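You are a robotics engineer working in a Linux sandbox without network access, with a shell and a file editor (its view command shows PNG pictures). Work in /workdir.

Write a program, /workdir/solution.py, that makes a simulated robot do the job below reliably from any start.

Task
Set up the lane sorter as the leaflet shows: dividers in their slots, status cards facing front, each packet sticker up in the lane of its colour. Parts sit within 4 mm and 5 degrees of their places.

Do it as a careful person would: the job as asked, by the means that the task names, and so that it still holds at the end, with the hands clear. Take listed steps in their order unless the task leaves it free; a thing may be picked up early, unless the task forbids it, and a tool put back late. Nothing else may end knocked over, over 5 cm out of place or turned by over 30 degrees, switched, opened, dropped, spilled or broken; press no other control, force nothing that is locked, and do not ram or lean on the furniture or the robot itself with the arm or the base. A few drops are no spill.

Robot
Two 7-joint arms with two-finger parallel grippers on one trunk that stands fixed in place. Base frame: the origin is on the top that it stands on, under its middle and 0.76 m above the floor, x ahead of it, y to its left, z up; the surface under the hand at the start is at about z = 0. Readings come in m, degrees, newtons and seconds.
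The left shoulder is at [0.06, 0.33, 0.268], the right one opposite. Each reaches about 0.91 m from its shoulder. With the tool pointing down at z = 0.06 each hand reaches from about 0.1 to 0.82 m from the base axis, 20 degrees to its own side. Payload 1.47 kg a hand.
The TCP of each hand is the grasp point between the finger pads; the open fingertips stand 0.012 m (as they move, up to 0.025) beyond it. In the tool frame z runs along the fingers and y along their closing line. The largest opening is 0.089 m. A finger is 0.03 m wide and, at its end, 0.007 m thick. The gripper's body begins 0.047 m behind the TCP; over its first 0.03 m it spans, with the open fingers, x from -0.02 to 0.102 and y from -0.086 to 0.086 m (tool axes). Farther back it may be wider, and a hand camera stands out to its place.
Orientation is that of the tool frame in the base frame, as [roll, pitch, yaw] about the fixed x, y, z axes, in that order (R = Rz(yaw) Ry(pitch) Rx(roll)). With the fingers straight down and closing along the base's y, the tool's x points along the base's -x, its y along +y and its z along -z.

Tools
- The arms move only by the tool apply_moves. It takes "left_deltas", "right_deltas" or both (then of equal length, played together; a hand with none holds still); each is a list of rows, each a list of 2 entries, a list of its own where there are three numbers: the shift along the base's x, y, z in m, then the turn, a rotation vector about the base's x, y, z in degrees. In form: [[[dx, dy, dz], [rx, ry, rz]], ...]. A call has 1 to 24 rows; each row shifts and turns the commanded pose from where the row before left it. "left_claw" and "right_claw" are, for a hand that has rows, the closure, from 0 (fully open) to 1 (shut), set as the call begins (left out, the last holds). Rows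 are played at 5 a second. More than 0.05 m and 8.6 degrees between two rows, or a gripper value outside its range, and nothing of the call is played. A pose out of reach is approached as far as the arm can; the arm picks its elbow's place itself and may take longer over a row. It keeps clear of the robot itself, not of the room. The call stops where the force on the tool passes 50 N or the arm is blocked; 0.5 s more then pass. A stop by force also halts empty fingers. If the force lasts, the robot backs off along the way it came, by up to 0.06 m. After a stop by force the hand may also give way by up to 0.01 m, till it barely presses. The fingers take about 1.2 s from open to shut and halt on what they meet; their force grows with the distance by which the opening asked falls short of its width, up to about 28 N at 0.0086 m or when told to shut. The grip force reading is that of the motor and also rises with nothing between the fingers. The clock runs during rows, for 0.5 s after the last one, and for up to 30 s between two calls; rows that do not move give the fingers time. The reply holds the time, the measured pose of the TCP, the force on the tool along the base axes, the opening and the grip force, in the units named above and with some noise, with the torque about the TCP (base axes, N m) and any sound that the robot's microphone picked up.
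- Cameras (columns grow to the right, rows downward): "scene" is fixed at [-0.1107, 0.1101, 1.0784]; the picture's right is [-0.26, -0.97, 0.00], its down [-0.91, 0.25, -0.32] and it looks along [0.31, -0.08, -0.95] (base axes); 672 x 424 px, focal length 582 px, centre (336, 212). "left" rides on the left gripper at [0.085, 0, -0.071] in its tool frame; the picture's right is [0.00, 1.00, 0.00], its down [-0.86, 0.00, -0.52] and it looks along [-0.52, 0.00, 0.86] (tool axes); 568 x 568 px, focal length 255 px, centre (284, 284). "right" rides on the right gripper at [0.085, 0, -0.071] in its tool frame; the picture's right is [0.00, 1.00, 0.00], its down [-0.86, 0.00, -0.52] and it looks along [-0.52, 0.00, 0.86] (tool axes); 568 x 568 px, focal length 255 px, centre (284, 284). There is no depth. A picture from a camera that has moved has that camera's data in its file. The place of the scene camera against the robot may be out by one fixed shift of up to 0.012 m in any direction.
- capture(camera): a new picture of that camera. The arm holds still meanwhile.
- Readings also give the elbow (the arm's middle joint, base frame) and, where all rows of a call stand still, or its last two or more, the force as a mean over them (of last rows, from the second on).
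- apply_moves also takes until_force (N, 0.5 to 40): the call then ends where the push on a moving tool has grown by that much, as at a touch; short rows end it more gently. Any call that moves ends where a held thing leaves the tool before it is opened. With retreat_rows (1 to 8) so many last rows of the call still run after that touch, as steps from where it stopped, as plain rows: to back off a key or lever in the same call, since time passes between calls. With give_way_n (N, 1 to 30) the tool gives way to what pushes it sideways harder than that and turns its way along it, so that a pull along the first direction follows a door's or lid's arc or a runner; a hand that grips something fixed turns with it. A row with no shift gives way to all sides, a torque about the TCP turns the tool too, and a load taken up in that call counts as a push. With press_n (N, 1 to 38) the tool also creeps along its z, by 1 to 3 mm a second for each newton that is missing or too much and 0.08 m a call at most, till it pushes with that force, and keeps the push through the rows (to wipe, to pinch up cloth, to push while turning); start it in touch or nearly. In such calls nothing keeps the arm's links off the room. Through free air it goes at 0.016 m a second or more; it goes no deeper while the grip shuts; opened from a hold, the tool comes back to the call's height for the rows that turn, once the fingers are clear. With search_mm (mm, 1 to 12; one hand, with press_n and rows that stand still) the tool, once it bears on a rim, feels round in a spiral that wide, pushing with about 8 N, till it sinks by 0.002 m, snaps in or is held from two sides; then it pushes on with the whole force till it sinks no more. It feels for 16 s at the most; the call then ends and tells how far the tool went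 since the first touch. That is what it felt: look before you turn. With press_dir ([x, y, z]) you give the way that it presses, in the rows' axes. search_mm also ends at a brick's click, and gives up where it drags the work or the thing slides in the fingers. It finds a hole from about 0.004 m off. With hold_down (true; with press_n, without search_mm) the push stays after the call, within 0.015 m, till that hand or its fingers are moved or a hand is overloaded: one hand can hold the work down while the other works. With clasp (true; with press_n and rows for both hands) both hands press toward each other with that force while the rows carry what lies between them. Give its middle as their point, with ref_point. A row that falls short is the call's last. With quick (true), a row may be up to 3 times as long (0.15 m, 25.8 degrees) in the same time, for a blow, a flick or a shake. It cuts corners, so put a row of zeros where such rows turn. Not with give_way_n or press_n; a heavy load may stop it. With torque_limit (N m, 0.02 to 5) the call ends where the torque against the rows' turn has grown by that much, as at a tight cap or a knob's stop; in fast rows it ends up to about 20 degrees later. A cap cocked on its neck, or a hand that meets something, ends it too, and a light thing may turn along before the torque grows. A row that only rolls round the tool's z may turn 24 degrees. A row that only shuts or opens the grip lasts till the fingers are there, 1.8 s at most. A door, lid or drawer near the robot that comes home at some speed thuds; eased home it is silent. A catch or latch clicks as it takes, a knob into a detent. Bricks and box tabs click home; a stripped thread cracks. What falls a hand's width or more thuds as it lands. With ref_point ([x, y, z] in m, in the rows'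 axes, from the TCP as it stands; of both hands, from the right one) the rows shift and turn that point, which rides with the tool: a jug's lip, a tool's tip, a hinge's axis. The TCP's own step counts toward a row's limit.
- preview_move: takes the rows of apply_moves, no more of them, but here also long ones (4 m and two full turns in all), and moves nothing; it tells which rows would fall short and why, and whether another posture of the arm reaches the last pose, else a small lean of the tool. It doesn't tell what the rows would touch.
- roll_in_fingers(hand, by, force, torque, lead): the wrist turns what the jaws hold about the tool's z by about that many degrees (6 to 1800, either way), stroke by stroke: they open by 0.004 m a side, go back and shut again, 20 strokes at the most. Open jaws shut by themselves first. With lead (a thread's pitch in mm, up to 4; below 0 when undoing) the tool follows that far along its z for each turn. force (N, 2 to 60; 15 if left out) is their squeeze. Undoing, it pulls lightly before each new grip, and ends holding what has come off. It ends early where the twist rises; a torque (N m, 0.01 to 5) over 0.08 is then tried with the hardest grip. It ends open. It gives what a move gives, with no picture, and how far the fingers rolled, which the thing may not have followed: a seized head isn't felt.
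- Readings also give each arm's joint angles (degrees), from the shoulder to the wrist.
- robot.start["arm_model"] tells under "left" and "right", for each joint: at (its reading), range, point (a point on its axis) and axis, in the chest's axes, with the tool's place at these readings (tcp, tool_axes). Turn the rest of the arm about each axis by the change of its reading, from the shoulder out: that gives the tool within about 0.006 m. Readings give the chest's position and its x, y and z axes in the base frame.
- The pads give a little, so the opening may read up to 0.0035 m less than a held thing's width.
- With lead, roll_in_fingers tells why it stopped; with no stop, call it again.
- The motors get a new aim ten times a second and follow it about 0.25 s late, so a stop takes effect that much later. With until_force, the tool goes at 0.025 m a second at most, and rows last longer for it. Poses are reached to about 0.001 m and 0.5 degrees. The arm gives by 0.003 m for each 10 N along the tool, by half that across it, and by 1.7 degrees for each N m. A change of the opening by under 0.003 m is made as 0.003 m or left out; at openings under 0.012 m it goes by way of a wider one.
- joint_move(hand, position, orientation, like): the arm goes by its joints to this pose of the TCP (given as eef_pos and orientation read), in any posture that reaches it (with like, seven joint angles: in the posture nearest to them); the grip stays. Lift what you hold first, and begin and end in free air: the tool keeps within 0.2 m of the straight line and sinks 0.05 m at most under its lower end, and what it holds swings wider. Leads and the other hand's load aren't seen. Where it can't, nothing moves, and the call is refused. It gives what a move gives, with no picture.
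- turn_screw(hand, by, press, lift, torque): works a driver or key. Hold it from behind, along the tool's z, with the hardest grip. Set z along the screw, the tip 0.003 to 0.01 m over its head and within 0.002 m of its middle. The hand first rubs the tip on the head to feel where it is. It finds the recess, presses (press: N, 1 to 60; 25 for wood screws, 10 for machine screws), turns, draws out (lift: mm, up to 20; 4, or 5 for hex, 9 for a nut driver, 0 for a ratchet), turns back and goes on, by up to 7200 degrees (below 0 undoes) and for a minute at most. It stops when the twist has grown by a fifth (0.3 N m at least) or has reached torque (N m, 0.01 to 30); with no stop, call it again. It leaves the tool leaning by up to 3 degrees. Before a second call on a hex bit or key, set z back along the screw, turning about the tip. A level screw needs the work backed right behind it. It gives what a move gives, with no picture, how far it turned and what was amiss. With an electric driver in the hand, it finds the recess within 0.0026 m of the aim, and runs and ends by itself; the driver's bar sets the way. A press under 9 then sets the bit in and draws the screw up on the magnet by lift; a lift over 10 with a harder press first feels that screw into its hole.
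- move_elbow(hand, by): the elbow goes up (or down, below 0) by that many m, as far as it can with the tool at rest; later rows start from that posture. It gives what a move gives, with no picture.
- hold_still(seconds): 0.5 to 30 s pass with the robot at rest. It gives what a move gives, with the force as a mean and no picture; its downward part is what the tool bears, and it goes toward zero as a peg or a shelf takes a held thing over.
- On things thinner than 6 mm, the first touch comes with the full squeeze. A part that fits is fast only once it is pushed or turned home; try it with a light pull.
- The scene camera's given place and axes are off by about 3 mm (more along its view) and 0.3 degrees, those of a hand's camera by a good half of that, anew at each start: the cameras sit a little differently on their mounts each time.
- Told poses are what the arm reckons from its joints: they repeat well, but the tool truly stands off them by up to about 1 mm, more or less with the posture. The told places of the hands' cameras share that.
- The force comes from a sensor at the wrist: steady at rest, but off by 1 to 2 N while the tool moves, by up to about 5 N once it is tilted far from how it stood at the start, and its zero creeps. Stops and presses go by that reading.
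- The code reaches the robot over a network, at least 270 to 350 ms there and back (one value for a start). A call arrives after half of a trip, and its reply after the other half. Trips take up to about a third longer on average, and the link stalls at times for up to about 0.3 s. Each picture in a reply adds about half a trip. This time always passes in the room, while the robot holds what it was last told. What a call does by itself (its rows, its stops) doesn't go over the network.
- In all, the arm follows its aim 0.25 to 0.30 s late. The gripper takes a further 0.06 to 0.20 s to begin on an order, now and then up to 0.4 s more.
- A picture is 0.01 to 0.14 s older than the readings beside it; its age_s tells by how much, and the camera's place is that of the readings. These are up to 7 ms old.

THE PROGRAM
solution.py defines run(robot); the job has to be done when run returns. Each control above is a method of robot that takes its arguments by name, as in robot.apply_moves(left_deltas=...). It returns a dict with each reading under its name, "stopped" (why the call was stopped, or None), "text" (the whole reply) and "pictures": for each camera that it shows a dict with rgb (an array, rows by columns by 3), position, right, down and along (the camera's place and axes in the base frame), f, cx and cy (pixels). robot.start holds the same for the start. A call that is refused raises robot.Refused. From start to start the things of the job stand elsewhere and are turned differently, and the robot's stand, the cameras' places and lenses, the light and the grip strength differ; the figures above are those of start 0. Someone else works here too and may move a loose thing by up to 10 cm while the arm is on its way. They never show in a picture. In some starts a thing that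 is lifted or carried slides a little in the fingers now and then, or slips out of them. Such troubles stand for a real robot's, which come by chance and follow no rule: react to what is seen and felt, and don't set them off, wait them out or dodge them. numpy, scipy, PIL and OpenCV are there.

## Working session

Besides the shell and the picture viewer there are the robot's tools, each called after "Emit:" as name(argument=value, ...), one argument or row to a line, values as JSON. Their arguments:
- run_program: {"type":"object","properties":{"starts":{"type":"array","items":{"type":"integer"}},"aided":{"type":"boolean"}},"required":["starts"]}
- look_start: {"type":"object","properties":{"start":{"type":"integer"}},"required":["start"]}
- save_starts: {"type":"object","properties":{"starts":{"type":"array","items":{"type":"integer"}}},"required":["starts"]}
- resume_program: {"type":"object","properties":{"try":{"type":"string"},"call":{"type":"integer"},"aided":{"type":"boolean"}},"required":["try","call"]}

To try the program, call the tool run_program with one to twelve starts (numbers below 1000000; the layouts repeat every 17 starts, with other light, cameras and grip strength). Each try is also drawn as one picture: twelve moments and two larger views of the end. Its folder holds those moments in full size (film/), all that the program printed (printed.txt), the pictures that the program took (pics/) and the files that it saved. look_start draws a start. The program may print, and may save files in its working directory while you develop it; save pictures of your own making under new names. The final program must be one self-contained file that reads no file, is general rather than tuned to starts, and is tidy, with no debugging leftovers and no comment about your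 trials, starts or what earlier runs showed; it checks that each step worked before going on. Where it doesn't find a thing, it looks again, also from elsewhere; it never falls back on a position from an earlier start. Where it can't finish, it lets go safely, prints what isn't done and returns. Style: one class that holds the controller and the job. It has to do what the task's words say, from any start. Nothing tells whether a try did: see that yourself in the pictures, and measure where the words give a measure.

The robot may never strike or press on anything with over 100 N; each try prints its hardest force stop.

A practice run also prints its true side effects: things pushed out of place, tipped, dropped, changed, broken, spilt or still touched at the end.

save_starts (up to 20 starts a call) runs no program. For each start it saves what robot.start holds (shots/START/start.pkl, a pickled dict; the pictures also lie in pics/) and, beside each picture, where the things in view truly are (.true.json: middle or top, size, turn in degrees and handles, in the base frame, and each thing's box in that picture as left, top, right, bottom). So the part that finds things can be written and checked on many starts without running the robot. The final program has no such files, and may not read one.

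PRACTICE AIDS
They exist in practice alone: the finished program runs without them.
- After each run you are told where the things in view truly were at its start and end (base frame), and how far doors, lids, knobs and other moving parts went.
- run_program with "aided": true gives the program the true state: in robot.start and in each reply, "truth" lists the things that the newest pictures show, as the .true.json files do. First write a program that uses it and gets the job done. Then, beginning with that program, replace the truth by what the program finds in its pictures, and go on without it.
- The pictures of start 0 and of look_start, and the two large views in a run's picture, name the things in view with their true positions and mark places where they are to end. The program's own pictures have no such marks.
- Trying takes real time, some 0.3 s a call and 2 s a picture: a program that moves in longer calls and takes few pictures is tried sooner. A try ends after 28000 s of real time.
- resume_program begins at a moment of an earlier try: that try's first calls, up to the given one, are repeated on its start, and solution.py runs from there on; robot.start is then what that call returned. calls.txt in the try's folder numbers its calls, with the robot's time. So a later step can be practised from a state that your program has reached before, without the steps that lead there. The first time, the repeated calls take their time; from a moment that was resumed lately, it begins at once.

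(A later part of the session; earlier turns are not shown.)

```bash
cd /workdir; sed -n 1010,1510p dev/core.py
```

```text
    def outline(self, view, thing):
        """The thing's edge points in sight, each with the change of colour to expect across it."""
        pose = self.where(thing)
        seen = self.unhidden(view, self.carry(pose, thing.points))
        points = thing.points[seen]
        pixels = self.project(view, self.carry(pose, points))
        along = self.project(view, self.carry(pose, points + MM * thing.directions[seen])) - pixels
        length = np.linalg.norm(along, axis=1)
        normals = along[:, ::-1] * (-1, 1) / (length[:, None] + 1e-9)
        ahead, behind = (self.cast(view, pixels + side * normals) for side in (0.8, -0.8))
        level = (ahead[2] * behind[2]).sum(1) > 0.99
        level &= np.isclose(ahead[0], behind[0], atol=0.004)
        first, second = PALETTE[ahead[1]], PALETTE[behind[1]]
        plain = (ahead[1] == behind[1]) & (level | (first.max(1) < 75) | thing.thin)
        hue = self.chroma(first) - self.chroma(second)
        tinted = np.linalg.norm(hue, axis=1) > 0.1
        hue[level] = (first - second)[level]
        hue /= np.linalg.norm(hue, axis=1, keepdims=True) + 1e-9
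        shade = np.log(first.sum(1) / second.sum(1))
        weights = np.where(tinted[:, None], hue, np.where(shade < 0, -1, 1)[:, None] / 3)
        signed = tinted | (np.abs(shade) > 0.9)
        # What borders on black may lie in its shadow.
        sure = signed & (tinted | (np.minimum(first.max(1), second.max(1)) > 40))
        keep = (length > 0.25) & ~plain
        return Record(view=view, points=points[keep], normals=normals[keep],
                      weights=weights[keep], signed=signed[keep], sure=sure[keep],
                      axis=np.abs(thing.directions[seen][keep]).argmax(1))

    def edge_pixels(self, outline, pose):
        return self.project(outline.view, self.carry(pose, outline.points))

    def edge_strength(self, outline, pose, radius):
        """Contrast of the expected kind at half-pixel steps across each edge point."""
        offsets = np.arange(-radius - 1, radius + 1.1, 0.5)
        line = (self.edge_pixels(outline, pose)[:, None]
                + offsets[:, None] * outline.normals[:, None])
        along = (outline.normals[:, ::-1] * (1, -1))[:, None]
        colours = sum(cv2.remap(outline.view.image, (line + step * along).astype(np.float32), None,
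                                cv2.INTER_LINEAR) for step in (-1.5, 0, 1.5)) / 3
        profile = (colours * outline.weights[:, None]).sum(-1)
        level = colours.mean((1, 2))[:, None] + 25
        change = (profile[:, 4:] - profile[:, :-4]) / level
        return np.where(outline.signed[:, None], np.maximum(change, 0), np.abs(change))

    def nearest_edges(self, outline, pose, radius):
        """Offset (pixels) and strength of the picture's edge that goes with each edge point."""
        strength = self.edge_strength(outline, pose, radius + 0.5)
        before, middle, after = strength[:, :-2], strength[:, 1:-1], strength[:, 2:]
        offsets = np.arange(-radius, radius + 0.1, 0.5)
        peaks = middle * ((middle >= before) & (middle > after))
        best = (np.arange(len(peaks)), (peaks * np.exp(-(offsets / radius) ** 2)).argmax(1))
        bend = np.minimum(before[best] - 2 * middle[best] + after[best], -1e-6)
        fraction = np.clip((before[best] - after[best]) / (2 * bend), -1, 1)
        return offsets[best[1]] + 0.5 * fraction, peaks[best]

    # ---- Finding and measuring -------------------------------------------------------------

    def shift(self, thing, free, steps):
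        """A small move in the thing's frame; a step is a mm, or the turn that moves its end so."""
        size = np.abs(thing.corners).max() / MM
        values = np.zeros(6)
        values[list(free)] = steps
        return self.pose_mm(*values[:3], *np.degrees(values[3:] / size))

    def align(self, thing, view, free, reach):
        """Move the thing, by up to reach mm in three ways, to where its edges agree best."""
        outline, pose = self.outline(view, thing), self.where(thing)
        if len(outline.points) < 12:
            return
        free = free[:3]
        pixels = self.edge_pixels(outline, pose)
        rates = np.array([
            ((self.edge_pixels(outline, pose @ self.shift(thing, free, unit)) - pixels)
             * outline.normals).sum(1) for unit in np.eye(len(free))])
        trials = np.array(list(product(np.linspace(-reach, reach, 17), repeat=len(free))))
        radius = int(min(reach * np.abs(rates).sum(0).max(), 30)) + 1
        strength = self.edge_strength(outline, pose, radius)
        votes = np.pad(strength / (strength + 0.15), ((0, 0), (1, 1)))
        columns = np.clip(2 * (trials @ rates + radius) + 1.5, 0, votes.shape[1] - 1).astype(int)
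        scores = votes[np.arange(len(votes)), columns].mean(1)
        scores *= 1 - 0.03 * ((trials / reach) ** 2).sum(1)
        thing.local = thing.local @ self.shift(thing, free, trials[scores.argmax()])

    def refine(self, thing, views, free, hand=None, radii=RADII):
        """Fit the thing's pose, and a hand's camera mount if given, to the views' edges.

        Returns the share of the clear-cut edge points that found an edge, in the worst view.
        """
        outlines = [self.outline(view, thing) for view in views]
        outlines = [outline for outline in outlines if outline.sure.sum() >= 12]
        if len(outlines) < min(len(views), 2):
            return 0.0
        start = thing.local
        # The camera's turn about its line of sight cannot be told from the thing's own heading.
        values = np.r_[np.zeros(len(free)), np.delete(hand.mount, YAW) if hand else []]
        stiffness = np.r_[np.full(len(free), 0.15), (0.3, 0.3, 0.3, 3, 3) if hand else []]

        def set_values(trial):
            thing.local = start @ self.shift(thing, free, trial[:len(free)])
            if hand:
                hand.mount = np.insert(trial[len(free):], YAW, 0)

        def across(outline):
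            return (self.edge_pixels(outline, self.where(thing)) * outline.normals).sum(1)

        def misfit(trial, goals, weights):
            set_values(trial)
            errors = np.concatenate([across(outline) for outline in outlines]) - goals
            return np.r_[errors * weights, trial * stiffness]

        for radius in radii:
            found = [self.nearest_edges(each, self.where(thing), radius) for each in outlines]
            offsets, strengths = np.concatenate(found, axis=1)
            goals = np.concatenate([across(outline) for outline in outlines]) + offsets
            values = least_squares(misfit, values, loss='cauchy', f_scale=0.25 * radius,
                                   args=(goals, np.minimum(strengths / 0.15, 1)), max_nfev=12).x
            set_values(values)
        return min(self.agreement(outline, self.where(thing)) for outline in outlines)

    def agreement(self, outline, pose):
        """Share of the clear-cut edge points that lie on an edge, each direction counting alike."""
        offsets, strengths = self.nearest_edges(outline, pose, 2)
        met = (np.abs(offsets) < 1.5) & (strengths > 0.05)
        counted = outline.sure | (outline.signed & met)
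        overall = met[counted].mean()
        groups = [met[counted & (outline.axis == axis)] for axis in (X, Y, Z)]
        return min((group.sum() + 12 * overall) / (len(group) + 12) for group in groups)

    def fit(self, thing, view, free=(X, Y, YAW), reach=10):
        if reach > 12:
            self.align(thing, view, free, reach)
        self.align(thing, view, free, min(reach, 10))
        return self.refine(thing, [view], free)

    def fit_mount(self, hand, views):
        """Fit a camera's mount and the sorter's pose together; say whether all views agree."""
        before = self.base.local
        for depth in (0, 6, -6):
            hand.mount = np.array([0, 0, depth, 0, 0, 0], float)
            places = []
            for view in views:
                self.base.local = before
                self.fit(self.base, view, reach=12)
                places.append(self.base.local[:2, 3])
            self.base.local = self.pose(*np.mean(places, 0), 0, self.angles(self.base.local)[0])
            self.refine(self.base, views, (X, Y, YAW), hand, WIDE_RADII)
            if self.refine(self.base, views, (X, Y, YAW), hand) > 0.75:
                return True
        self.base.local, hand.mount = before, np.zeros(6)
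        return False

    def probe(self, thing, view, places, z):
        """How well the picture's colours suit the thing at each (x, y, yaw) at height z."""
        maps = self.colour_maps(view)
        turn = np.radians(places[:, 2:])
        cos, sin = np.cos(turn), np.sin(turn)
        scores = 1
        for key, weight, pairs in thing.probes:
            x, y, height = pairs.reshape(-1, 3).T
            points = np.stack(np.broadcast_arrays(places[:, :1] + cos * x - sin * y,
                                                  places[:, 1:2] + sin * x + cos * y,
                                                  height + z), axis=-1)
            values = self.lookup(maps[key], self.project(view, points))
            contrast = np.tanh(3 * (values[:, ::2] - values[:, 1::2]))
            count = len(pairs) - 0.6 * np.isnan(contrast).sum(1)
            scores = scores * np.maximum(np.nansum(contrast, axis=1) / count, 0.05) ** weight
        return scores

    def likeness(self, thing, view, pose):
        place = np.r_[pose[:2, 3], self.angles(pose)[0]]
        return self.probe(thing, view, place[None], pose[Z, 3])[0]

    def search(self, thing, view, centre, half_range, z=0.0):
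        """Look for the thing, in any heading, round a point; say whether it is found."""
        size = np.abs(thing.corners[:, :2]).max()
        step = np.array([0.007 + size / 30, 0.007 + size / 30, 8.0])
        offsets = np.arange(-half_range, half_range + step[0] / 2, step[0])
        places = np.array(list(product(centre[0] + offsets, centre[1] + offsets,
                                       np.arange(0, 360, step[2]))))
        scores = np.concatenate([self.probe(thing, view, chunk, z)
                                 for chunk in np.array_split(places, len(places) // 8000 + 1)])
        neighbours = np.array(list(product((0, -1, 1), repeat=3)))
        before, results = (thing.parent, thing.local), []
        thing.parent = None
        for _ in range(5):
            place = places[scores.argmax()]
            apart = np.abs(places - place)
            turn = np.minimum(apart[:, 2], 360 - apart[:, 2])
            scores[(apart[:, :2].max(1) < size / 2) & (turn < 40)] = -np.inf
            for scale in (0.5, 0.5, 0.25, 0.25):
                trials = place + neighbours * step * scale
                place = trials[self.probe(thing, view, trials, z).argmax()]
            thing.local = self.pose(place[0], place[1], z, place[2])
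            share = self.fit(thing, view, reach=8 + size / MM / 14)
            results.append((share, self.likeness(thing, view, thing.local), thing.local))
        share, score, thing.local = max(results, key=lambda result: sum(result[:2]))
        found = share > thing.agreement and score > 0.4 and share + score > 1
        if not found:
            thing.parent, thing.local = before
        return found

    def search_fallen(self, part, views, centre):
        """Pose of the middle, lying or leaning in any way, at which a part's outline suits best.

        A guess is x and y of the middle, the height of the lowest corner, yaw, pitch and roll.
        Many random guesses are sifted and improved on ever sharper maps of lines.
        """
        half = part.size / 2 - (MM if part.kind == 'divider' else 0)
        # The six edges that make the outline as seen from the corner (1, 1, 1).
        rim = half * np.array([[np.insert((side, -side), axis, step)
                                for step in np.linspace(-0.8, 0.8, 6)]
                               for axis, side in product((X, Y, Z), (-1.0, 1.0))])
        weights = np.repeat(np.sqrt(np.maximum(half - MM, 0)), 2)

        def unpack(guesses):
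            turns = Rotation.from_euler('ZYX', guesses[:, 3:], degrees=True).as_matrix()
            return turns, guesses[:, :3] + np.outer(np.abs(turns[:, Z]) @ half, (0, 0, 1))

        def rate(guesses, maps):
            turns, middles = unpack(guesses)
            sides = 0
            for view, lines in zip(views, maps):
                rays = ((self.camera(view)[:3, 3] - middles)[:, None] @ turns)[:, 0]
                mirror = np.sign(rays[:, None] * rays[:, (Z, Z, X, X, X, X), None])
                points = (rim * mirror[:, :, None]).reshape(len(turns), -1, 3)
                points = middles[:, None] + points @ turns.transpose(0, 2, 1)
                pixels = self.project(view, points).reshape(-1, *rim.shape[:2], 2)
                ways = self.direction(pixels[:, :, -1:] - pixels[:, :, :1])
                # Seen edge on, any single line would pass for a plate.
                facing = np.abs(rays) @ (part.width / part.size) / np.linalg.norm(rays, axis=1)
                trust = np.minimum(0.35 + 2.5 * facing, 1)[:, None] / len(views)
                sides = sides + trust * self.lookup(lines, pixels, ways).mean(-1)
            behind, aside, _ = self.carry(np.linalg.inv(self.leaflet.local), middles).T
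            past_rack = self.carry(np.linalg.inv(self.rack.local), middles)[:, Y] > 0.15
            # The leaflet's drawings and the clear plates beyond the rack look much like parts.
            allowed = ~past_rack & ((behind < 0) | (np.abs(aside) > 0.21))
            return allowed * (np.exp(np.average(np.log(sides + 0.1), 1, weights)) - 0.1)

        random = np.random.default_rng(int(views[0].image.sum()))
        highest = 0.085 if part.kind == 'packet' else 0.035
        guesses = random.uniform((*centre - 0.18, 0, 0, -45, 0),
                                 (*centre + 0.18, highest, 180, 45, 180), (300000, 6))
        sharp = [self.strange_lines(view, part) for view in views]
        for keep, radius in ((1500, 5), (300, 3), (60, 1), (20, 0)):
            disc = cv2.getStructuringElement(cv2.MORPH_ELLIPSE, (2 * radius + 1, 2 * radius + 1))
            maps = [np.dstack([cv2.GaussianBlur(cv2.dilate(line, disc), (0, 0), 0.7 + radius / 2)
                               for line in lines]) for lines in sharp]
            scores = np.concatenate([rate(chunk, maps) for chunk in np.array_split(guesses, 30)])
            guesses = guesses[np.argsort(-scores)[:keep]]
            for _ in range(6):
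                spread = (0.5 + radius) * np.linspace(0, 1.5, 9000 // keep)[:, None, None]
                trials = random.normal(guesses, spread * (MM, MM, MM, 0.7, 1, 2))
                trials[..., Z] = np.clip(trials[..., Z], 0, highest)
                scores = rate(trials.reshape(-1, 6), maps).reshape(-1, keep)
                guesses = trials[scores.argmax(0), np.arange(keep)]
        best = guesses[scores.max(0).argmax()]
        yaw, pitch, roll = best[YAW], best[PITCH], (best[ROLL] + 90) % 180 - 90
        # An edge that is all but level lies on something level.
        pitch, roll = (90 * round(angle / 90) if (angle + 3.5) % 90 < 7 else angle
                       for angle in (pitch, roll))
        return self.pose(*unpack(best[None])[1][0], yaw, pitch, roll), scores.max()

    def track(self, thing, view, free=(X, Y, YAW), reach=10, demand=None):
        """Fit the thing near where it was last; if it isn't there, change nothing."""
        before = thing.local
        found = self.fit(thing, view, free, reach) > (demand or thing.agreement)
        if not found:
            thing.local = before
        return found

    def has_its_colour(self, card, view):
        pixels = self.project(view, self.carry(self.where(card), card.mark))
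        return np.nansum(self.lookup(self.colour_maps(view)[card.colour], pixels) - 0.1) > 0

    def orient(self, part, views, turns):
        """Give a part's model that one of these turns with which its sticker or print shows.

        Where it shows with none, return those with which it would be out of sight.
        """
        measure = self.sticker_contrast if part.kind == 'packet' else self.print_contrast
        before, scores = part.local, []
        for turn in turns:
            part.local = before @ turn
            contrasts = [contrast for view in views for contrast in measure(part, view)]
            scores.append(np.mean(contrasts) if len(contrasts) >= 3 else 1)
        best = turns[np.argmax(scores)]
        part.local = before @ best
        return [np.linalg.inv(best) @ turn for turn, score in zip(turns, scores)
                if score == max(scores) == 1]

    def rows_in_sight(self, part, view, rows):
        """The pixels of what is in sight of each of these rows of points on a part."""
        return [self.project(view, row[self.unhidden(view, row)])
                for row in self.carry(self.where(part), rows)]

    def sticker_contrast(self, packet, view):
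        """Row by row, how clearly the sticker and the label show; over 1, they are there."""
        maps = self.colour_maps(view)
        for sticker, label in zip(*(self.rows_in_sight(packet, view, packet.mark * (end, 1, 1))
                                    for end in (1, -1))):
            if min(len(sticker), len(label)) > 20:
                tints = [self.lookup(maps[packet.colour], row).mean() for row in (sticker, label)]
                covered = 1 - self.lookup(maps['kraft'], label).mean()
                yield min((tints[0] - tints[1]) / 0.1, covered / 0.6)

    def print_contrast(self, card, view):
        """Row by row, how clearly the print shows; over 1, it is there."""
        for row in self.rows_in_sight(card, view, card.mark):
            if len(row) > 30:
                brightness = self.lookup(view.image, row).max(1)
                # Strokes are narrow and get filled in; broad shadows are left as they are.
                filled = grey_closing(brightness, 15) + 1e-3
                yield np.mean(1 - brightness / filled) / PRINT_CONTRAST

    # ---- Moving ----------------------------------------------------------------------------

    def take_readings(self, readings):
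        """Keep the hands' state; raise if one of them has lost what it held."""
        for hand in (self.left, self.right):
            tool = Rotation.from_euler('xyz', readings[f'{hand.side}_orientation'], degrees=True)
            hand.local = np.eye(4)
            hand.local[:3, :3] = tool.as_matrix() @ TOOL_DOWN
            hand.local[:3, 3] = readings[f'{hand.side}_eef_pos']
            hand.opening = readings[f'{hand.side}_finger_gap']
            hand.joints = readings[f'{hand.side}_joint angles']
        for hand in (self.left, self.right):
            if hand.load is not None and not self.holds(hand):
                self.attach(hand.load, None)
                hand.load = None
                raise RuntimeError('it slipped out of the fingers')

    def level(self, pose, z=None, rise=0.0):
        """The hand's pose with the jaws level, at height z or raised by so much."""
        height = pose[Z, 3] + rise if z is None else z
        return self.pose(*pose[:2, 3], height, *self.angles(pose)[:2])

    @staticmethod
    def wrist_angle(hand, stance):
        """What the last joint reads at a stance while the elbow is up."""
        bearing = np.arctan2(stance[Y] - hand.sign * SHOULDER_Y, stance[X] - SHOULDER_X)
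        return hand.sign * (stance[YAW] - np.degrees(bearing)) - 180

    def stance(self, hand, pose, wrist):
        """A pose as (x, y, z, yaw, pitch, roll), its yaw wound to bring the wrist near an angle."""
        stance = np.r_[pose[:3, 3], self.angles(pose)]
        stance[YAW] += hand.sign * 360 * round((wrist - self.wrist_angle(hand, stance)) / 360)
        return stance

    def strain(self, hand, pose):
        """How awkward a pose is: with the wrist wound up, or drawn in close to the shoulder."""
        wrist = self.wrist_angle(hand, self.stance(hand, pose, WRIST_MIDDLE))
        x, y, _ = self.carry(pose, np.array([0, 0, 0.25]))
        cramped = max(0.195 - np.hypot(x - SHOULDER_X, y - hand.sign * SHOULDER_Y), 0)
        return 0.05 * abs(wrist) + max(abs(wrist - WRIST_MIDDLE) - 110, 0) + 3000 * cramped

    @staticmethod
    def route(start, end):
        """Stances that lead from one to another: up, out into the open, across, in, and down."""
        across = np.linalg.norm(end[:2] - start[:2])
        turn = abs(end[YAW] - start[YAW])
        if across < 0.004 and turn < 2:
            return [start, end]
        stances = [np.r_[each[:2], max(each[Z], CARRY_Z), each[3:]] for each in (start, end)]
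        if across > 0.12 or turn > 30:
            stances[1:1] = [np.r_[max(each[X], OPEN_X), each[1:]] for each in stances]
        route = [start]
        for stance in stances:
            if all((np.abs(stance - other) > (0.004, 0.004, 0.004, 2, 2, 2)).any()
                   for other in (route[-1], end)):
                route.append(stance)
        return [*route, end]

    def rows(self, start, end, step, turn=8):
        """Rows of at most so many m and degrees that lead from one stance to another."""
        change = end - start
        count = int(max(np.linalg.norm(change[:3]) / step, np.linalg.norm(change[3:]) / turn)) + 1
        poses = [self.pose(*stance) for stance in np.linspace(start, end, count + 1)]
        return [[(after[:3, 3] - before[:3, 3]).tolist(),
                 Rotation.from_matrix(after[:3, :3] @ before[:3, :3].T)
                 .as_rotvec(degrees=True).tolist()] for before, after in zip(poses, poses[1:])]

    def plan(self, hand, goal):
        """The route to a pose, winding the wrist the better way, and whether the arm can do it."""
        start = self.stance(hand, hand.local, hand.joints[6])
        ends = [self.stance(hand, goal, wrist) for wrist in (-100, 100)]
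        wrists = {round(self.wrist_angle(hand, end)): end for end in ends}
        usable = [wrist for wrist in wrists if abs(wrist - WRIST_MIDDLE) < 205]
        usable.sort(key=lambda wrist: abs(wrist - WRIST_MIDDLE) + abs(wrist - hand.joints[6]) / 10)
        routes = [self.route(start, wrists[wrist]) for wrist in usable]
        for route in routes:
            rows = [row for leg in zip(route, route[1:]) for row in self.rows(*leg, 1, 90)]
            if 'fall short' not in self.robot.preview_move(**{f'{hand.side}_deltas': rows})['text']:
                return route, True
        return routes[0], False

    def go(self, hand, stance, step=0.04, opening=None, **options):
        """Go straight to a stance; return why the robot stopped, if it did."""
        rows = self.rows(self.stance(hand, hand.local, hand.joints[6]), stance, step)
        if opening is not None:
            options[f'{hand.side}_claw'] = float(np.clip(1 - opening / FULL_OPENING, 0, 1))
        for first in range(0, len(rows), 24):
            options[f'{hand.side}_deltas'] = rows[first:first + 24]
            reply = self.robot.apply_moves(**options)
            self.take_readings(reply)
            if reply['stopped']:
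                return reply['stopped']
        return None

    def move(self, hand, goal, **options):
        """Go straight to a pose that is near."""
        return self.go(hand, self.stance(hand, goal, hand.joints[6]), **options)

    def is_at(self, hand, goal):
        distance, turn = self.difference(hand.local, goal)
        return distance < 0.004 and turn < 2

    def expect(self, hand, goal):
        """If the hand has not got to a pose, give up the grip that is being tried."""
        if not self.is_at(hand, goal):
            self.failed_grips.add((hand.side, id(self.part.grip)))
            raise RuntimeError('the hand did not get where it should')

    def come_over(self, hand, goal, clearance, opening=None):
        """Come straight down through free air to stand so high over a pose."""
        above, near = self.level(goal, CARRY_Z), self.level(goal, rise=clearance)
        self.travel(hand, above, opening)
        self.expect(hand, above)
        self.move(hand, near, step=0.025)
        self.expect(hand, near)

    def reach_down(self, hand, goal, opening):
        """Come along the fingers to a pose; say whether a touch ended that early."""
        above = goal @ self.pose(z=APPROACH)
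        self.travel(hand, above, opening)
        self.expect(hand, above)
        return self.feel_down(hand, goal, 3)

    def feel_down(self, hand, goal, force):
        """Go slowly to a pose; say whether the hand touched something on the way."""
        touched = self.move(hand, goal, step=0.005, until_force=force)
        if not touched:
            self.expect(hand, goal)
        return bool(touched)

    def travel(self, hand, goal, opening=None):
        """Take the hand as near as it gets to a pose, over everything that stands on the table."""
        route, _ = self.plan(hand, goal)
        for start, stance in zip(route, route[1:]):
            last_and_high = stance is route[-1] and start[Z] > CARRY_Z - 0.01
            stopped = self.go(hand, stance, opening=opening if last_and_high else None)
            if stopped and 'force' in stopped:
                raise RuntimeError(f'the {hand.side} arm met something on its way')
            elbow_out = hand.joints[1] < -80 or abs(hand.joints[2]) > 70
            roomy = stance[X] >= OPEN_X and abs(self.wrist_angle(hand, stance)) < 130
            if (elbow_out and roomy) or not self.is_at(hand, self.pose(*stance)):
                self.change_posture(hand, stance)
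        if opening is not None and abs(hand.opening - opening) > 0.003:
            self.set_opening(hand, opening)

    def change_posture(self, hand, stance):
        """Try to get to a stance by the joints, well above the table, with the elbow up."""
        high = max(stance[Z], 0.3)
        self.move(hand, self.pose(z=high - hand.local[Z, 3]) @ hand.local)
        wrist = self.wrist_angle(hand, stance)
        like = [wrist + 180 - hand.sign * stance[YAW], -25, 0, hand.joints[3], 0, 75,
                np.clip(wrist, -170, 170)]
        tool = Rotation.from_matrix(self.pose(*stance)[:3, :3] @ TOOL_DOWN)
        with suppress(self.robot.Refused):
            self.take_readings(self.robot.joint_move(
                hand=hand.side, position=[float(stance[X]), float(stance[Y]), float(high)],
                orientation=tool.as_euler('xyz', degrees=True).tolist(),
                like=[float(angle) for angle in like]))
        self.move(hand, self.pose(*stance))

    def side_limit(self, hand):
        """How far (y) to a hand's own side the air over the table is free."""
        if self.base.local is None:
            return hand.sign * 0.3
        return self.base.local[Y, 3] + hand.sign * 0.45

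    def park(self, hand):
        goal = self.pose(0.3, self.side_limit(hand), 0.4, hand.sign * 170)
        if not self.is_at(hand, goal):
            self.travel(hand, goal)

    def other(self, hand):
        return self.right if hand is self.left else self.left

    def use(self, hand):
        """Make room for this hand by parking the other."""
        self.park(self.other(hand))


def run(robot):
    LaneSorterJob(robot).run()
```

```bash
cd /workdir; cat dev/wrap.py; cat dev/exp10.py; cat dev/build.sh; grep CAN runs/048_start44/log.txt | cut -c1-260
```

```text
import pickle, time, traceback
np.set_printoptions(precision=1, suppress=True, linewidth=200)


class Spy:
    def __init__(s, robot): s._r = robot; s.truth = robot.start.get('truth'); s.last = robot.start; s.n = 0; s.pic = None
    def __getattr__(s, k):
        f = getattr(s._r, k)
        if not callable(f) or k == 'Refused': return f
        def g(**kw):
            s.n += 1
            r = f(**kw)
            if k == 'capture': s.truth = r.get('truth'); s.pic = r['pictures'][kw['camera']]
            elif k != 'preview_move': s.last = r
            elif 'fall short' in r['text']: s.log('PREVIEW', r['text'][:330].replace('\n', ' '))
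            return r
        return g


class Dev(LaneSorterJob):
    def __init__(s, robot):
        s.f = open('log.txt', 'w'); s.shots = []; s.depth = 0
        super().__init__(Spy(robot)); s.robot.log = s.log
    def log(s, *a): print(f"[{s.robot.n} {s.robot.last.get('time_s', 0):.0f}s]", *a, file=s.f, flush=True)
    def things(s): return [s.base, s.rack, s.leaflet, *s.parts]
    def state(s):
        nm = lambda p: None if p is None else getattr(p, 'name', None) or p.side
        return {t.name: (nm(t.parent), t.local, getattr(t, 'seat', None), getattr(t, 'done', None)) for t in s.things()}, (s.left.mount.copy(), s.right.mount.copy())
    def look(s, hand):
        v = super().look(hand); v.index = len(s.shots); v.truth = s.robot.truth
        pic = dict(s.robot.pic)
        rd = {k: x for k, x in s.robot.last.items() if k not in ('pictures', 'text', 'truth', 'arm_model')}
        s.shots.append(['', hand.side, pic, rd, s.robot.truth, s.state()])
        return v
    def terr(s, thing, truth):
        if not truth or thing.local is None: return ''
        n = thing.name
        n = ('lane sorter base' if n == 'sorter base' else 'divider rack' if n == 'rack' else 'short lane divider' if 'divider' in n
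             else n.replace(' card', ' status card').replace(' packet', '-stickered packet'))
        P = s.where(thing); c = [t for t in truth if t['name'] == n]
        if not c: return ''
        mid = s.carry(P, (thing.corners.min(0) + thing.corners.max(0)) / 2)
        t = min(c, key=lambda t: np.linalg.norm(np.subtract(t['centre'], mid)))
        d = (mid - t['centre']) @ P[:3, :3] * 1000
        dy = (s.angles(P)[0] - t['yaw'] - 90 + 180) % 360 - 180
        return f'err {d} {dy:.1f}'
    def fit(s, thing, view, free=(X, Y, YAW), reach=10):
        b = thing.local; a = super().fit(thing, view, free, reach)
        D = np.linalg.inv(b) @ thing.local
        s.log('  ' * s.depth, f'fit #{view.index} {thing.name} {a:.2f} d', np.r_[D[:3, 3] * 1000, s.angles(D)], s.terr(thing, view.truth))
        return a
    def search_fallen(s, part, views, centre):
        P, sc = super().search_fallen(part, views, centre); k = part.parent, part.local; part.parent, part.local = None, P @ np.linalg.inv(part.middle)
        T = [t for v in views for t in v.truth or []]
        s.log('  ' * s.depth, f'fallen #{views[0].index} {sc:.2f}', s.carry(np.linalg.inv(s.base.local) @ P, np.zeros(3)) * 1000, s.angles(np.linalg.inv(s.base.local) @ P), s.terr(part, T).rsplit(' ', 1)[0]); part.parent, part.local = k
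        return P, sc
    def best_way(s, hand, ways):
        w = super().best_way(hand, ways)
        s.log('  ' * s.depth, 'way', len(ways), w and (w.hand.side, 'open', round(getattr(w, 'opening', 0) * 1000), (w.goal[:3, 3] * 1000).round(), s.angles(w.goal).round())); return w
    def probe(s, *a):
        r = super().probe(*a); s.score = r.max(); return r
    def go(s, hand, stance, step=0.04, opening=None, **o):
        try:
            r = super().go(hand, stance, step, opening, **o)
        finally:
            L = s.robot.last; txt = L['text']
            s.log('  ' * s.depth, 'go', hand.side[0], np.r_[stance[:3] * 1000, stance[3:]].round(), 'off', (hand.local[:3, 3] - stance[:3]) * 1000, f'gap {hand.opening*1000:.1f}',
                  'F', np.array(L[f'{hand.side}_force']), 'q', np.array(hand.joints).round().astype(int), f"ez {L[f'{hand.side}_elbow'][2]:.2f}", (np.array(L[f'{hand.side}_elbow'][:2])*100).astype(int), (L['stopped'] or '')[:70], ' '.join(l for l in txt.split('\n') if 'heard' in l))
        return r
    def run(s):
        try:
            super().run()
            if s.robot.truth is not None:
                s.robot.capture(camera='scene'); s.final(s.robot.truth)
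        except Exception:
            s.log(traceback.format_exc()); print(traceback.format_exc()[-600:])
        finally:
            pickle.dump(s.shots, open('shots.pkl', 'wb'))
    def final(s, T):
        b = [t for t in T if t['name'] == 'lane sorter base'][0]
        B = s.pose(b['centre'][0], b['centre'][1], 0, b['yaw'] + 90) @ s.pose(-0.001); o = []
        for p in s.parts:
            if not hasattr(p, 'seat'): continue
            k = p.parent, p.local; p.parent, p.local = None, B @ p.seat
            o.append(p.name[0] + p.name.split()[1][0] + ':' + s.terr(p, T)[4:].replace('  ', ' ')); p.parent, p.local = k
        s.log('FINAL', *o)


def _traced(name):
    def g(s, *a, **k):
        lab = ' '.join(getattr(x, 'name', None) or getattr(x, 'side', '') for x in a if isinstance(x, Record))
        s.log('  ' * s.depth + '>', name, lab); s.depth += 1
        try:
            r = getattr(LaneSorterJob, name)(s, *a, **k)
            if name in ('search', 'check', 'is_seated', 'inspect', 'read_leaflet'): s.log('  ' * s.depth + '<', name, r)
            if name == 'calibrate': s.log('  mount', a[0].mount.round(2).tolist())
            return r
        except Exception as e:
            s.log('  ' * s.depth + '!', name, e); raise
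        finally: s.depth -= 1
    setattr(Dev, name, g)


for _n in 'calibrate read_leaflet install pick place check is_seated inspect finish seek search show take_stock put_back change_posture find_fallen take_up hand_over drag_clear'.split(): _traced(_n)


def run(robot):
    Dev(robot).run()

class Exp(Dev):
    def can(s, hand, goal):
        start = s.stance(hand, hand.local, hand.joints[6]); out = []
        for w in {round(s.wrist_angle(hand, s.stance(hand, goal, w))): w for w in (-100, 100)}.items():
            if abs(w[0] + 15) > 205: continue
            route = s.route(start, s.stance(hand, goal, w[1]))
            rows = [row for leg in zip(route, route[1:]) for row in s.rows(*leg, 1, 90)]
            t = s.robot._r.preview_move(**{f'{hand.side}_deltas': rows})['text']
            out.append(f'{w[0]}: ok' if 'fall short' not in t else f'{w[0]}: n={len(rows)} ' + t[:460].replace('\n', ' '))
        return ' | '.join(out)
    def run(s):
        try:
            s.prepare()
            for g in s.dividers[0].grips: s.log('CAN div', s.can(s.left, s.base.local @ s.dividers[0].seat @ g))
            for park in (None, (0.06, -0.78, 0.4, -260)):
              if park:
                s.go(s.right, s.stance(s.right, s.pose(0.3, -0.7, 0.4, -220), 0)); s.go(s.right, s.stance(s.right, s.pose(*park), 0))
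              s.robot.capture(camera='scene'); s.look(s.left)
              for c in ('blue', 'green', 'red'):
                for yaw in (90, 270):
                    for pitch, along in ((0, 0), (15, 0), (-15, 0), (30, 15), (-30, -15), (45, 20), (-45, -20)):
                        g = s.pose_mm(0, 0, 63, yaw) @ s.pose_mm(along, 0, 0, 0, pitch)
                        goal = s.base.local @ s.cards[c].seat @ g
                        if goal[X, Z] * (1 if c != 'red' else -1) < -0.01: continue
                        s.log('CAN', c, yaw, pitch, (goal[:2, 3] * 1000).round(), s.can(s.left, goal))
            s.go(s.right, s.stance(s.right, s.pose(0.3, -0.7, 0.4, -220), 0))
            s.use(s.right)
            for c in ('green', 'red'):
                p = s.packets[c]
                for a in (0, -0.02, -0.042):
                    s.log('CAN', c, 'packet', a, s.can(s.right, s.base.local @ p.seat @ s.pose(a) @ p.grips[0]))
        except Exception:
            s.log(traceback.format_exc()); print(traceback.format_exc()[-600:])
        finally:
            pickle.dump(s.shots, open('shots.pkl', 'wb'))


def run(robot):
    Exp(robot).run()
#!/bin/bash
cd /workdir
if [ "$1" = final ]; then cp dev/core.py solution.py; else cat dev/core.py dev/wrap.py > solution.py; fi
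python -c "import ast;ast.parse(open('solution.py').read())" && awk 'length>100{print FILENAME": "FNR" too long"}' dev/core.py
[47 83s] CAN div -176: n=6 left hand would fall short: row 6 (row 6: the arm would meet the other arm; short by 0.14 m and 0.0 degrees; another posture of the arm reaches the last pose) | 184: n=3 left hand would fall short: row 3 (row 3: the arm would meet th
[47 83s] CAN div 4: n=4 left hand would fall short: row 3, 4 (row 3: the arm would meet the other arm; short by 0.043 m and 0.0 degrees; no clear posture reaches the last pose from here; it does with the tool turned by [-10.0, -11.0, 0.0] degrees about the bas
[50 87s] CAN blue 90 0 [ 209. -243.] -101: ok
[50 87s] CAN blue 90 15 [ 209. -243.] -101: ok
[50 87s] CAN blue 90 30 [ 224. -242.] -102: ok
[50 87s] CAN blue 90 45 [ 229. -242.] -103: ok
[50 87s] CAN blue 270 0 [ 209. -243.] 79: ok
[50 87s] CAN blue 270 -15 [ 209. -243.] 79: ok
[50 87s] CAN blue 270 -30 [ 224. -242.] 78: ok
[50 87s] CAN blue 270 -45 [ 229. -242.] 77: ok
[50 87s] CAN green 90 0 [ 114. -250.] -92: n=5 left hand would fall short: row 4, 5 (row 4: the arm would meet the other arm; short by 0.082 m and 0.0 degrees; no clear posture reaches the last pose from here)
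[50 87s] CAN green 90 15 [ 114. -250.] -92: n=5 left hand would fall short: row 4, 5 (row 4: the arm would meet the other arm; short by 0.042 m and 0.0 degrees; no clear posture reaches the last pose from here)
[50 87s] CAN green 90 30 [ 129. -249.] -93: n=5 left hand would fall short: row 4, 5 (row 4: the arm would meet the other arm; short by 0.004 m and 0.0 degrees; no clear posture reaches the last pose from here; it does with the tool turned by [-26.0, -2.0, 15.
[50 87s] CAN green 90 45 [ 134. -248.] -94: n=5 left hand would fall short: row 5 (row 5: the arm would meet the other arm; short by 0.074 m and 0.0 degrees; no clear posture reaches the last pose from here; it does with the tool turned by [-11.0, -1.0, 11.0] 
[50 87s] CAN green 270 0 [ 114. -250.] 88: n=3 left hand would fall short: row 2, 3 (row 2: the arm would meet the other arm; short by 0.03 m and 0.0 degrees; no clear posture reaches the last pose from here)
[50 87s] CAN green 270 -15 [ 114. -250.] 88: n=3 left hand would fall short: row 2, 3 (row 2: the arm would meet the other arm; short by 0.02 m and 0.0 degrees; no clear posture reaches the last pose from here)
[50 87s] CAN green 270 -30 [ 129. -249.] 87: n=3 left hand would fall short: row 2, 3 (row 2: the arm would meet the other arm; short by 0.004 m and 0.0 degrees; no clear posture reaches the last pose from here; it does with the tool turned by [-26.0, -2.0, 15
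[50 87s] CAN green 270 -45 [ 134. -248.] 86: n=3 left hand would fall short: row 3 (row 3: the arm would meet the other arm; short by 0.074 m and 0.0 degrees; no clear posture reaches the last pose from here; it does with the tool turned by [-7.0, -11.0, 8.0] 
[50 87s] CAN red 90 0 [  20. -256.] -82: n=5 left hand would fall short: row 4, 5 (row 4: the arm would meet the other arm; short by 0.179 m and 0.0 degrees; no clear posture reaches the last pose from here)
[50 87s] CAN red 90 -15 [  20. -256.] -82: n=5 left hand would fall short: row 4, 5 (row 4: the arm would meet the other arm; short by 0.212 m and 0.0 degrees; no clear posture reaches the last pose from here)
[50 87s] CAN red 90 -30 [   5. -257.] -81: n=5 left hand would fall short: row 4, 5 (row 4: the arm would meet the other arm; short by 0.23 m and 0.0 degrees; no clear posture reaches the last pose from here)
[50 87s] CAN red 90 -45 [  -0. -257.] -80: n=5 left hand would fall short: row 2, 3, 4, 5 (row 2: the arm is stretched; short by 0.009 m and 46.0 degrees; no clear posture reaches the last pose from here)
[50 87s] CAN red 270 0 [  20. -256.] 98: n=3 left hand would fall short: row 2, 3 (row 2: the arm would meet the other arm; short by 0.126 m and 0.0 degrees; no clear posture reaches the last pose from here)
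[50 87s] CAN red 270 15 [  20. -256.] 98: n=3 left hand would fall short: row 2, 3 (row 2: the arm would meet the other arm; short by 0.156 m and 0.0 degrees; no clear posture reaches the last pose from here)
[50 87s] CAN red 270 30 [   5. -257.] 99: n=3 left hand would fall short: row 2, 3 (row 2: the arm would meet the other arm; short by 0.199 m and 0.0 degrees; no clear posture reaches the last pose from here)
[50 87s] CAN red 270 45 [  -0. -257.] 100: n=3 left hand would fall short: row 2, 3 (row 2: the arm would meet the other arm; short by 0.254 m and 0.0 degrees; no clear posture reaches the last pose from here)
[55 105s] CAN blue 90 0 [ 209. -243.] -101: n=5 left hand would fall short: row 5 (row 5: the arm would meet the other arm; short by 0.081 m and 0.0 degrees; another posture of the arm reaches the last pose)
[55 105s] CAN blue 90 15 [ 209. -243.] -101: ok
[55 105s] CAN blue 90 30 [ 224. -242.] -102: ok
[55 105s] CAN blue 90 45 [ 229. -242.] -103: ok
[55 105s] CAN blue 270 0 [ 209. -243.] 79: ok
[55 105s] CAN blue 270 -15 [ 209. -243.] 79: ok
[55 105s] CAN blue 270 -30 [ 224. -242.] 78: ok
[55 105s] CAN blue 270 -45 [ 229. -242.] 77: ok
[55 105s] CAN green 90 0 [ 114. -250.] -92: n=5 left hand would fall short: row 4, 5 (row 4: the arm would meet the other arm; short by 0.1 m and 0.0 degrees; no clear posture reaches the last pose from here)
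[55 105s] CAN green 90 15 [ 114. -250.] -92: n=5 left hand would fall short: row 4, 5 (row 4: the arm would meet the other arm; short by 0.061 m and 0.0 degrees; no clear posture reaches the last pose from here)
[55 105s] CAN green 90 30 [ 129. -249.] -93: n=5 left hand would fall short: row 4, 5 (row 4: the arm would meet the other arm; short by 0.01 m and 0.0 degrees; no clear posture reaches the last pose from here; it does with the tool turned by [-20.0, 20.0, 11.
[55 105s] CAN green 90 45 [ 134. -248.] -94: n=5 left hand would fall short: row 5 (row 5: the arm would meet the other arm; short by 0.068 m and 0.0 degrees; no clear posture reaches the last pose from here; it does with the tool turned by [-11.0, -1.0, 11.0]
[55 105s] CAN green 270 0 [ 114. -250.] 88: n=3 left hand would fall short: row 2, 3 (row 2: the arm would meet the other arm; short by 0.049 m and 0.0 degrees; no clear posture reaches the last pose from here)
[55 105s] CAN green 270 -15 [ 114. -250.] 88: n=3 left hand would fall short: row 2, 3 (row 2: the arm would meet the other arm; short by 0.018 m and 0.0 degrees; no clear posture reaches the last pose from here)
[55 105s] CAN green 270 -30 [ 129. -249.] 87: n=3 left hand would fall short: row 3 (row 3: the arm would meet the other arm; short by 0.082 m and 0.0 degrees; no clear posture reaches the last pose from here; it does with the tool turned by [-26.0, -2.0, 15.0
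[55 105s] CAN green 270 -45 [ 134. -248.] 86: n=3 left hand would fall short: row 3 (row 3: the arm would meet the other arm; short by 0.068 m and 0.0 degrees; no clear posture reaches the last pose from here; it does with the tool turned by [-7.0, -11.0, 8.0]
[55 105s] CAN red 90 0 [  20. -256.] -82: n=5 left hand would fall short: row 4, 5 (row 4: the arm would meet the other arm; short by 0.197 m and 0.0 degrees; no clear posture reaches the last pose from here)
[55 105s] CAN red 90 -15 [  20. -256.] -82: n=5 left hand would fall short: row 4, 5 (row 4: the arm would meet the other arm; short by 0.228 m and 0.0 degrees; no clear posture reaches the last pose from here)
[55 105s] CAN red 90 -30 [   5. -257.] -81: n=5 left hand would fall short: row 4, 5 (row 4: the arm would meet the other arm; short by 0.249 m and 0.0 degrees; no clear posture reaches the last pose from here)
[55 105s] CAN red 90 -45 [  -0. -257.] -80: n=5 left hand would fall short: row 2, 3, 4, 5 (row 2: the arm is stretched; short by 0.009 m and 46.0 degrees; no clear posture reaches the last pose from here)
[55 105s] CAN red 270 0 [  20. -256.] 98: n=3 left hand would fall short: row 2, 3 (row 2: the arm would meet the other arm; short by 0.144 m and 0.0 degrees; no clear posture reaches the last pose from here)
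[55 105s] CAN red 270 15 [  20. -256.] 98: n=3 left hand would fall short: row 2, 3 (row 2: the arm would meet the other arm; short by 0.174 m and 0.0 degrees; no clear posture reaches the last pose from here)
[55 105s] CAN red 270 30 [   5. -257.] 99: n=3 left hand would fall short: row 2, 3 (row 2: the arm would meet the other arm; short by 0.217 m and 0.0 degrees; no clear posture reaches the last pose from here)
[55 105s] CAN red 270 45 [  -0. -257.] 100: n=3 left hand would fall short: row 1, 2, 3 (row 1: the arm would meet the other arm; short by 0.006 m and 8.0 degrees; no clear posture reaches the last pose from here)
[58 122s] CAN green packet 0 -20: ok
[58 122s] CAN green packet -0.02 -18: ok
[58 122s] CAN green packet -0.042 -16: ok
[58 122s] CAN red packet 0 12: ok
[58 122s] CAN red packet -0.02 11: ok
[58 122s] CAN red packet -0.042 10: ok
```

Emit:
look_start(
  start=44,
)

```text
time_s: 0.0
left_eef_pos: [0.4599, -0.0492, 0.2327]
left_orientation: [-180.0, 0.0, -179.9]
left_force: [0.0, 0.0, 0.0]
left_wrist_torque: [0.0, 0.0, 0.0]
left_finger_gap: 0.0888
left_grasp_force: 0.0
left_joint angles: [39.1, 15.5, 5.0, 96.6, -1.4, 68.0, -135.5]
left_elbow: [0.157, 0.2451, 0.5358]
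right_eef_pos: [0.1864, -0.7099, 0.2325]
right_orientation: [180.0, 0.0, 180.0]
right_force: [0.0, 0.0, 0.0]
right_wrist_torque: [0.0, 0.0, 0.0]
right_finger_gap: 0.0888
right_grasp_force: 0.0
right_joint angles: [-28.3, -17.6, -39.7, 129.9, -12.4, 64.4, 118.8]
right_elbow: [0.0001, -0.336, 0.5601]
chest position: [-0.0, -0.0, 0.2682]
chest axes: [[1.0, 0.0, 0.0], [0.0, 1.0, 0.0], [0.0, 0.0, 1.0]]
pictures: runs/049_start44/pics/000_scene.png, runs/049_start44/pics/000_right.png, runs/049_start44/pics/000_left.png
```

```bash
cd /workdir; ls runs/048_start44 runs/048_start44/pics runs/048_start44/film; ls shots | head -60; cat dev/explib.py | head -60
```

```text
runs/048_start44:
calls.txt
film
film.png
log.txt
pics
printed.txt
shots.pkl
solution.py

runs/048_start44/film:
00_0s.png
01_16s.png
02_28s.png
03_41s.png
04_56s.png
05_70s.png
06_76s.png
07_86s.png
08_96s.png
09_103s.png
10_115s.png
11_125s.png

runs/048_start44/pics:
000_left.json
000_left.png
000_right.json
000_right.png
000_scene.json
000_scene.png
013_right.json
013_right.png
018_right.json
018_right.png
025_right.json
025_right.png
030_right.json
030_right.png
035_right.json
035_right.png
041_right.json
041_right.png
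049_left.json
049_left.png
054_left.json
054_left.png
059_left.json
059_left.png
063_scene.json
063_scene.png
065_left.json
065_left.png
095_scene.json
095_scene.png
097_left.json
097_left.png
0
1
11
112
12
129
13
14
146
15
16
2
27
3
4
44
5
6
61
7
8
9
import numpy as np, pickle, json
from scipy.spatial.transform import Rotation as Rot
CAM=np.array([0.085,0,-0.071])
def Rz(a): return Rot.from_euler('z',a,degrees=True).as_matrix()
def Ry(a): return Rot.from_euler('y',a,degrees=True).as_matrix()
def Rx(a): return Rot.from_euler('x',a,degrees=True).as_matrix()
DOWN=np.diag([-1.,1,-1])
def ori(yaw=0,pitch=0): return Rz(yaw)@Ry(pitch)@DOWN
LOG=open('log.txt','w')
def log(*a): print(*a,file=LOG,flush=True)
class X:
    def __init__(s,robot):
        s.r=robot; s.last=robot.start; s.n=0; s.shots=[]
        s.cmd={h:s.pose(h) for h in('left','right')}
        s.ang={h:np.array([0.,0.]) for h in('left','right')}
    def pose(s,h):
        return np.array(s.last[h+'_eef_pos']),Rot.from_euler('xyz',s.last[h+'_orientation'],degrees=True).as_matrix()
    def go(s,h,p=None,yaw=None,pitch=None,step=0.045,still=0,**kw):
        p0,R0=s.cmd[h]; p=p0 if p is None else np.array(p,float); a0=s.ang[h]
        a1=np.array([a0[0] if yaw is None else yaw,a0[1] if pitch is None else pitch],float)
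        n=int(max(1,np.ceil(np.linalg.norm(p-p0)/step),np.ceil(np.linalg.norm(a1-a0)/8)))
        rows=[];Rp=R0
        for i in range(1,n+1):
            R=ori(*(a0+(a1-a0)*i/n))
            rows.append([((p-p0)/n).tolist(),Rot.from_matrix(R@Rp.T).as_rotvec(degrees=True).tolist()]); Rp=R
        rows+=[[[0,0,0],[0,0,0]]]*still
        s.cmd[h]=(p,R); s.ang[h]=a1
        while rows:
            s.last=s.r.apply_moves(**{h+'_deltas':rows[:24]},**kw); rows=rows[24:]
            if s.last['stopped']:
                log('STOP',s.last['stopped']); s.cmd[h]=s.pose(h)
                Rm=s.cmd[h][1]; y=np.degrees(np.arctan2(-Rm[0,1],Rm[1,1])); s.ang[h]=np.array([a0[0]+(y-a0[0]+180)%360-180,a1[1]]); break
        p1,R1=s.pose(h)
        extra=[l for l in s.last['text'].split('\n') if not l.startswith(('time_s','left_','right_','chest','left joints','right joints'))]
        log(h,'t',s.last['time_s'],np.round(p,3),a1,'err',np.round((p1-p)*1000,1),np.round(Rot.from_matrix(R1@R.T).as_rotvec(degrees=True),1),'q',s.last[h+'_joint angles'],'F',s.last[h+'_force'],'gap',s.last[h+'_finger_gap'],s.last[h+'_grasp_force'],extra or '')
        return s.last
    def cam(s,h,c,yaw=0,pitch=0,**kw):
        return s.go(h,np.array(c)-ori(yaw,pitch)@CAM,yaw,pitch,**kw)
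    def snap(s,h,name=''):
        r=s.r.capture(camera=h); pic=r['pictures'][h]
        s.shots.append((name,h,pic,{k:v for k,v in s.last.items() if k not in('pictures','truth')}))
        return r
    def save(s):
        pickle.dump(s.shots,open('shots.pkl','wb'))
```

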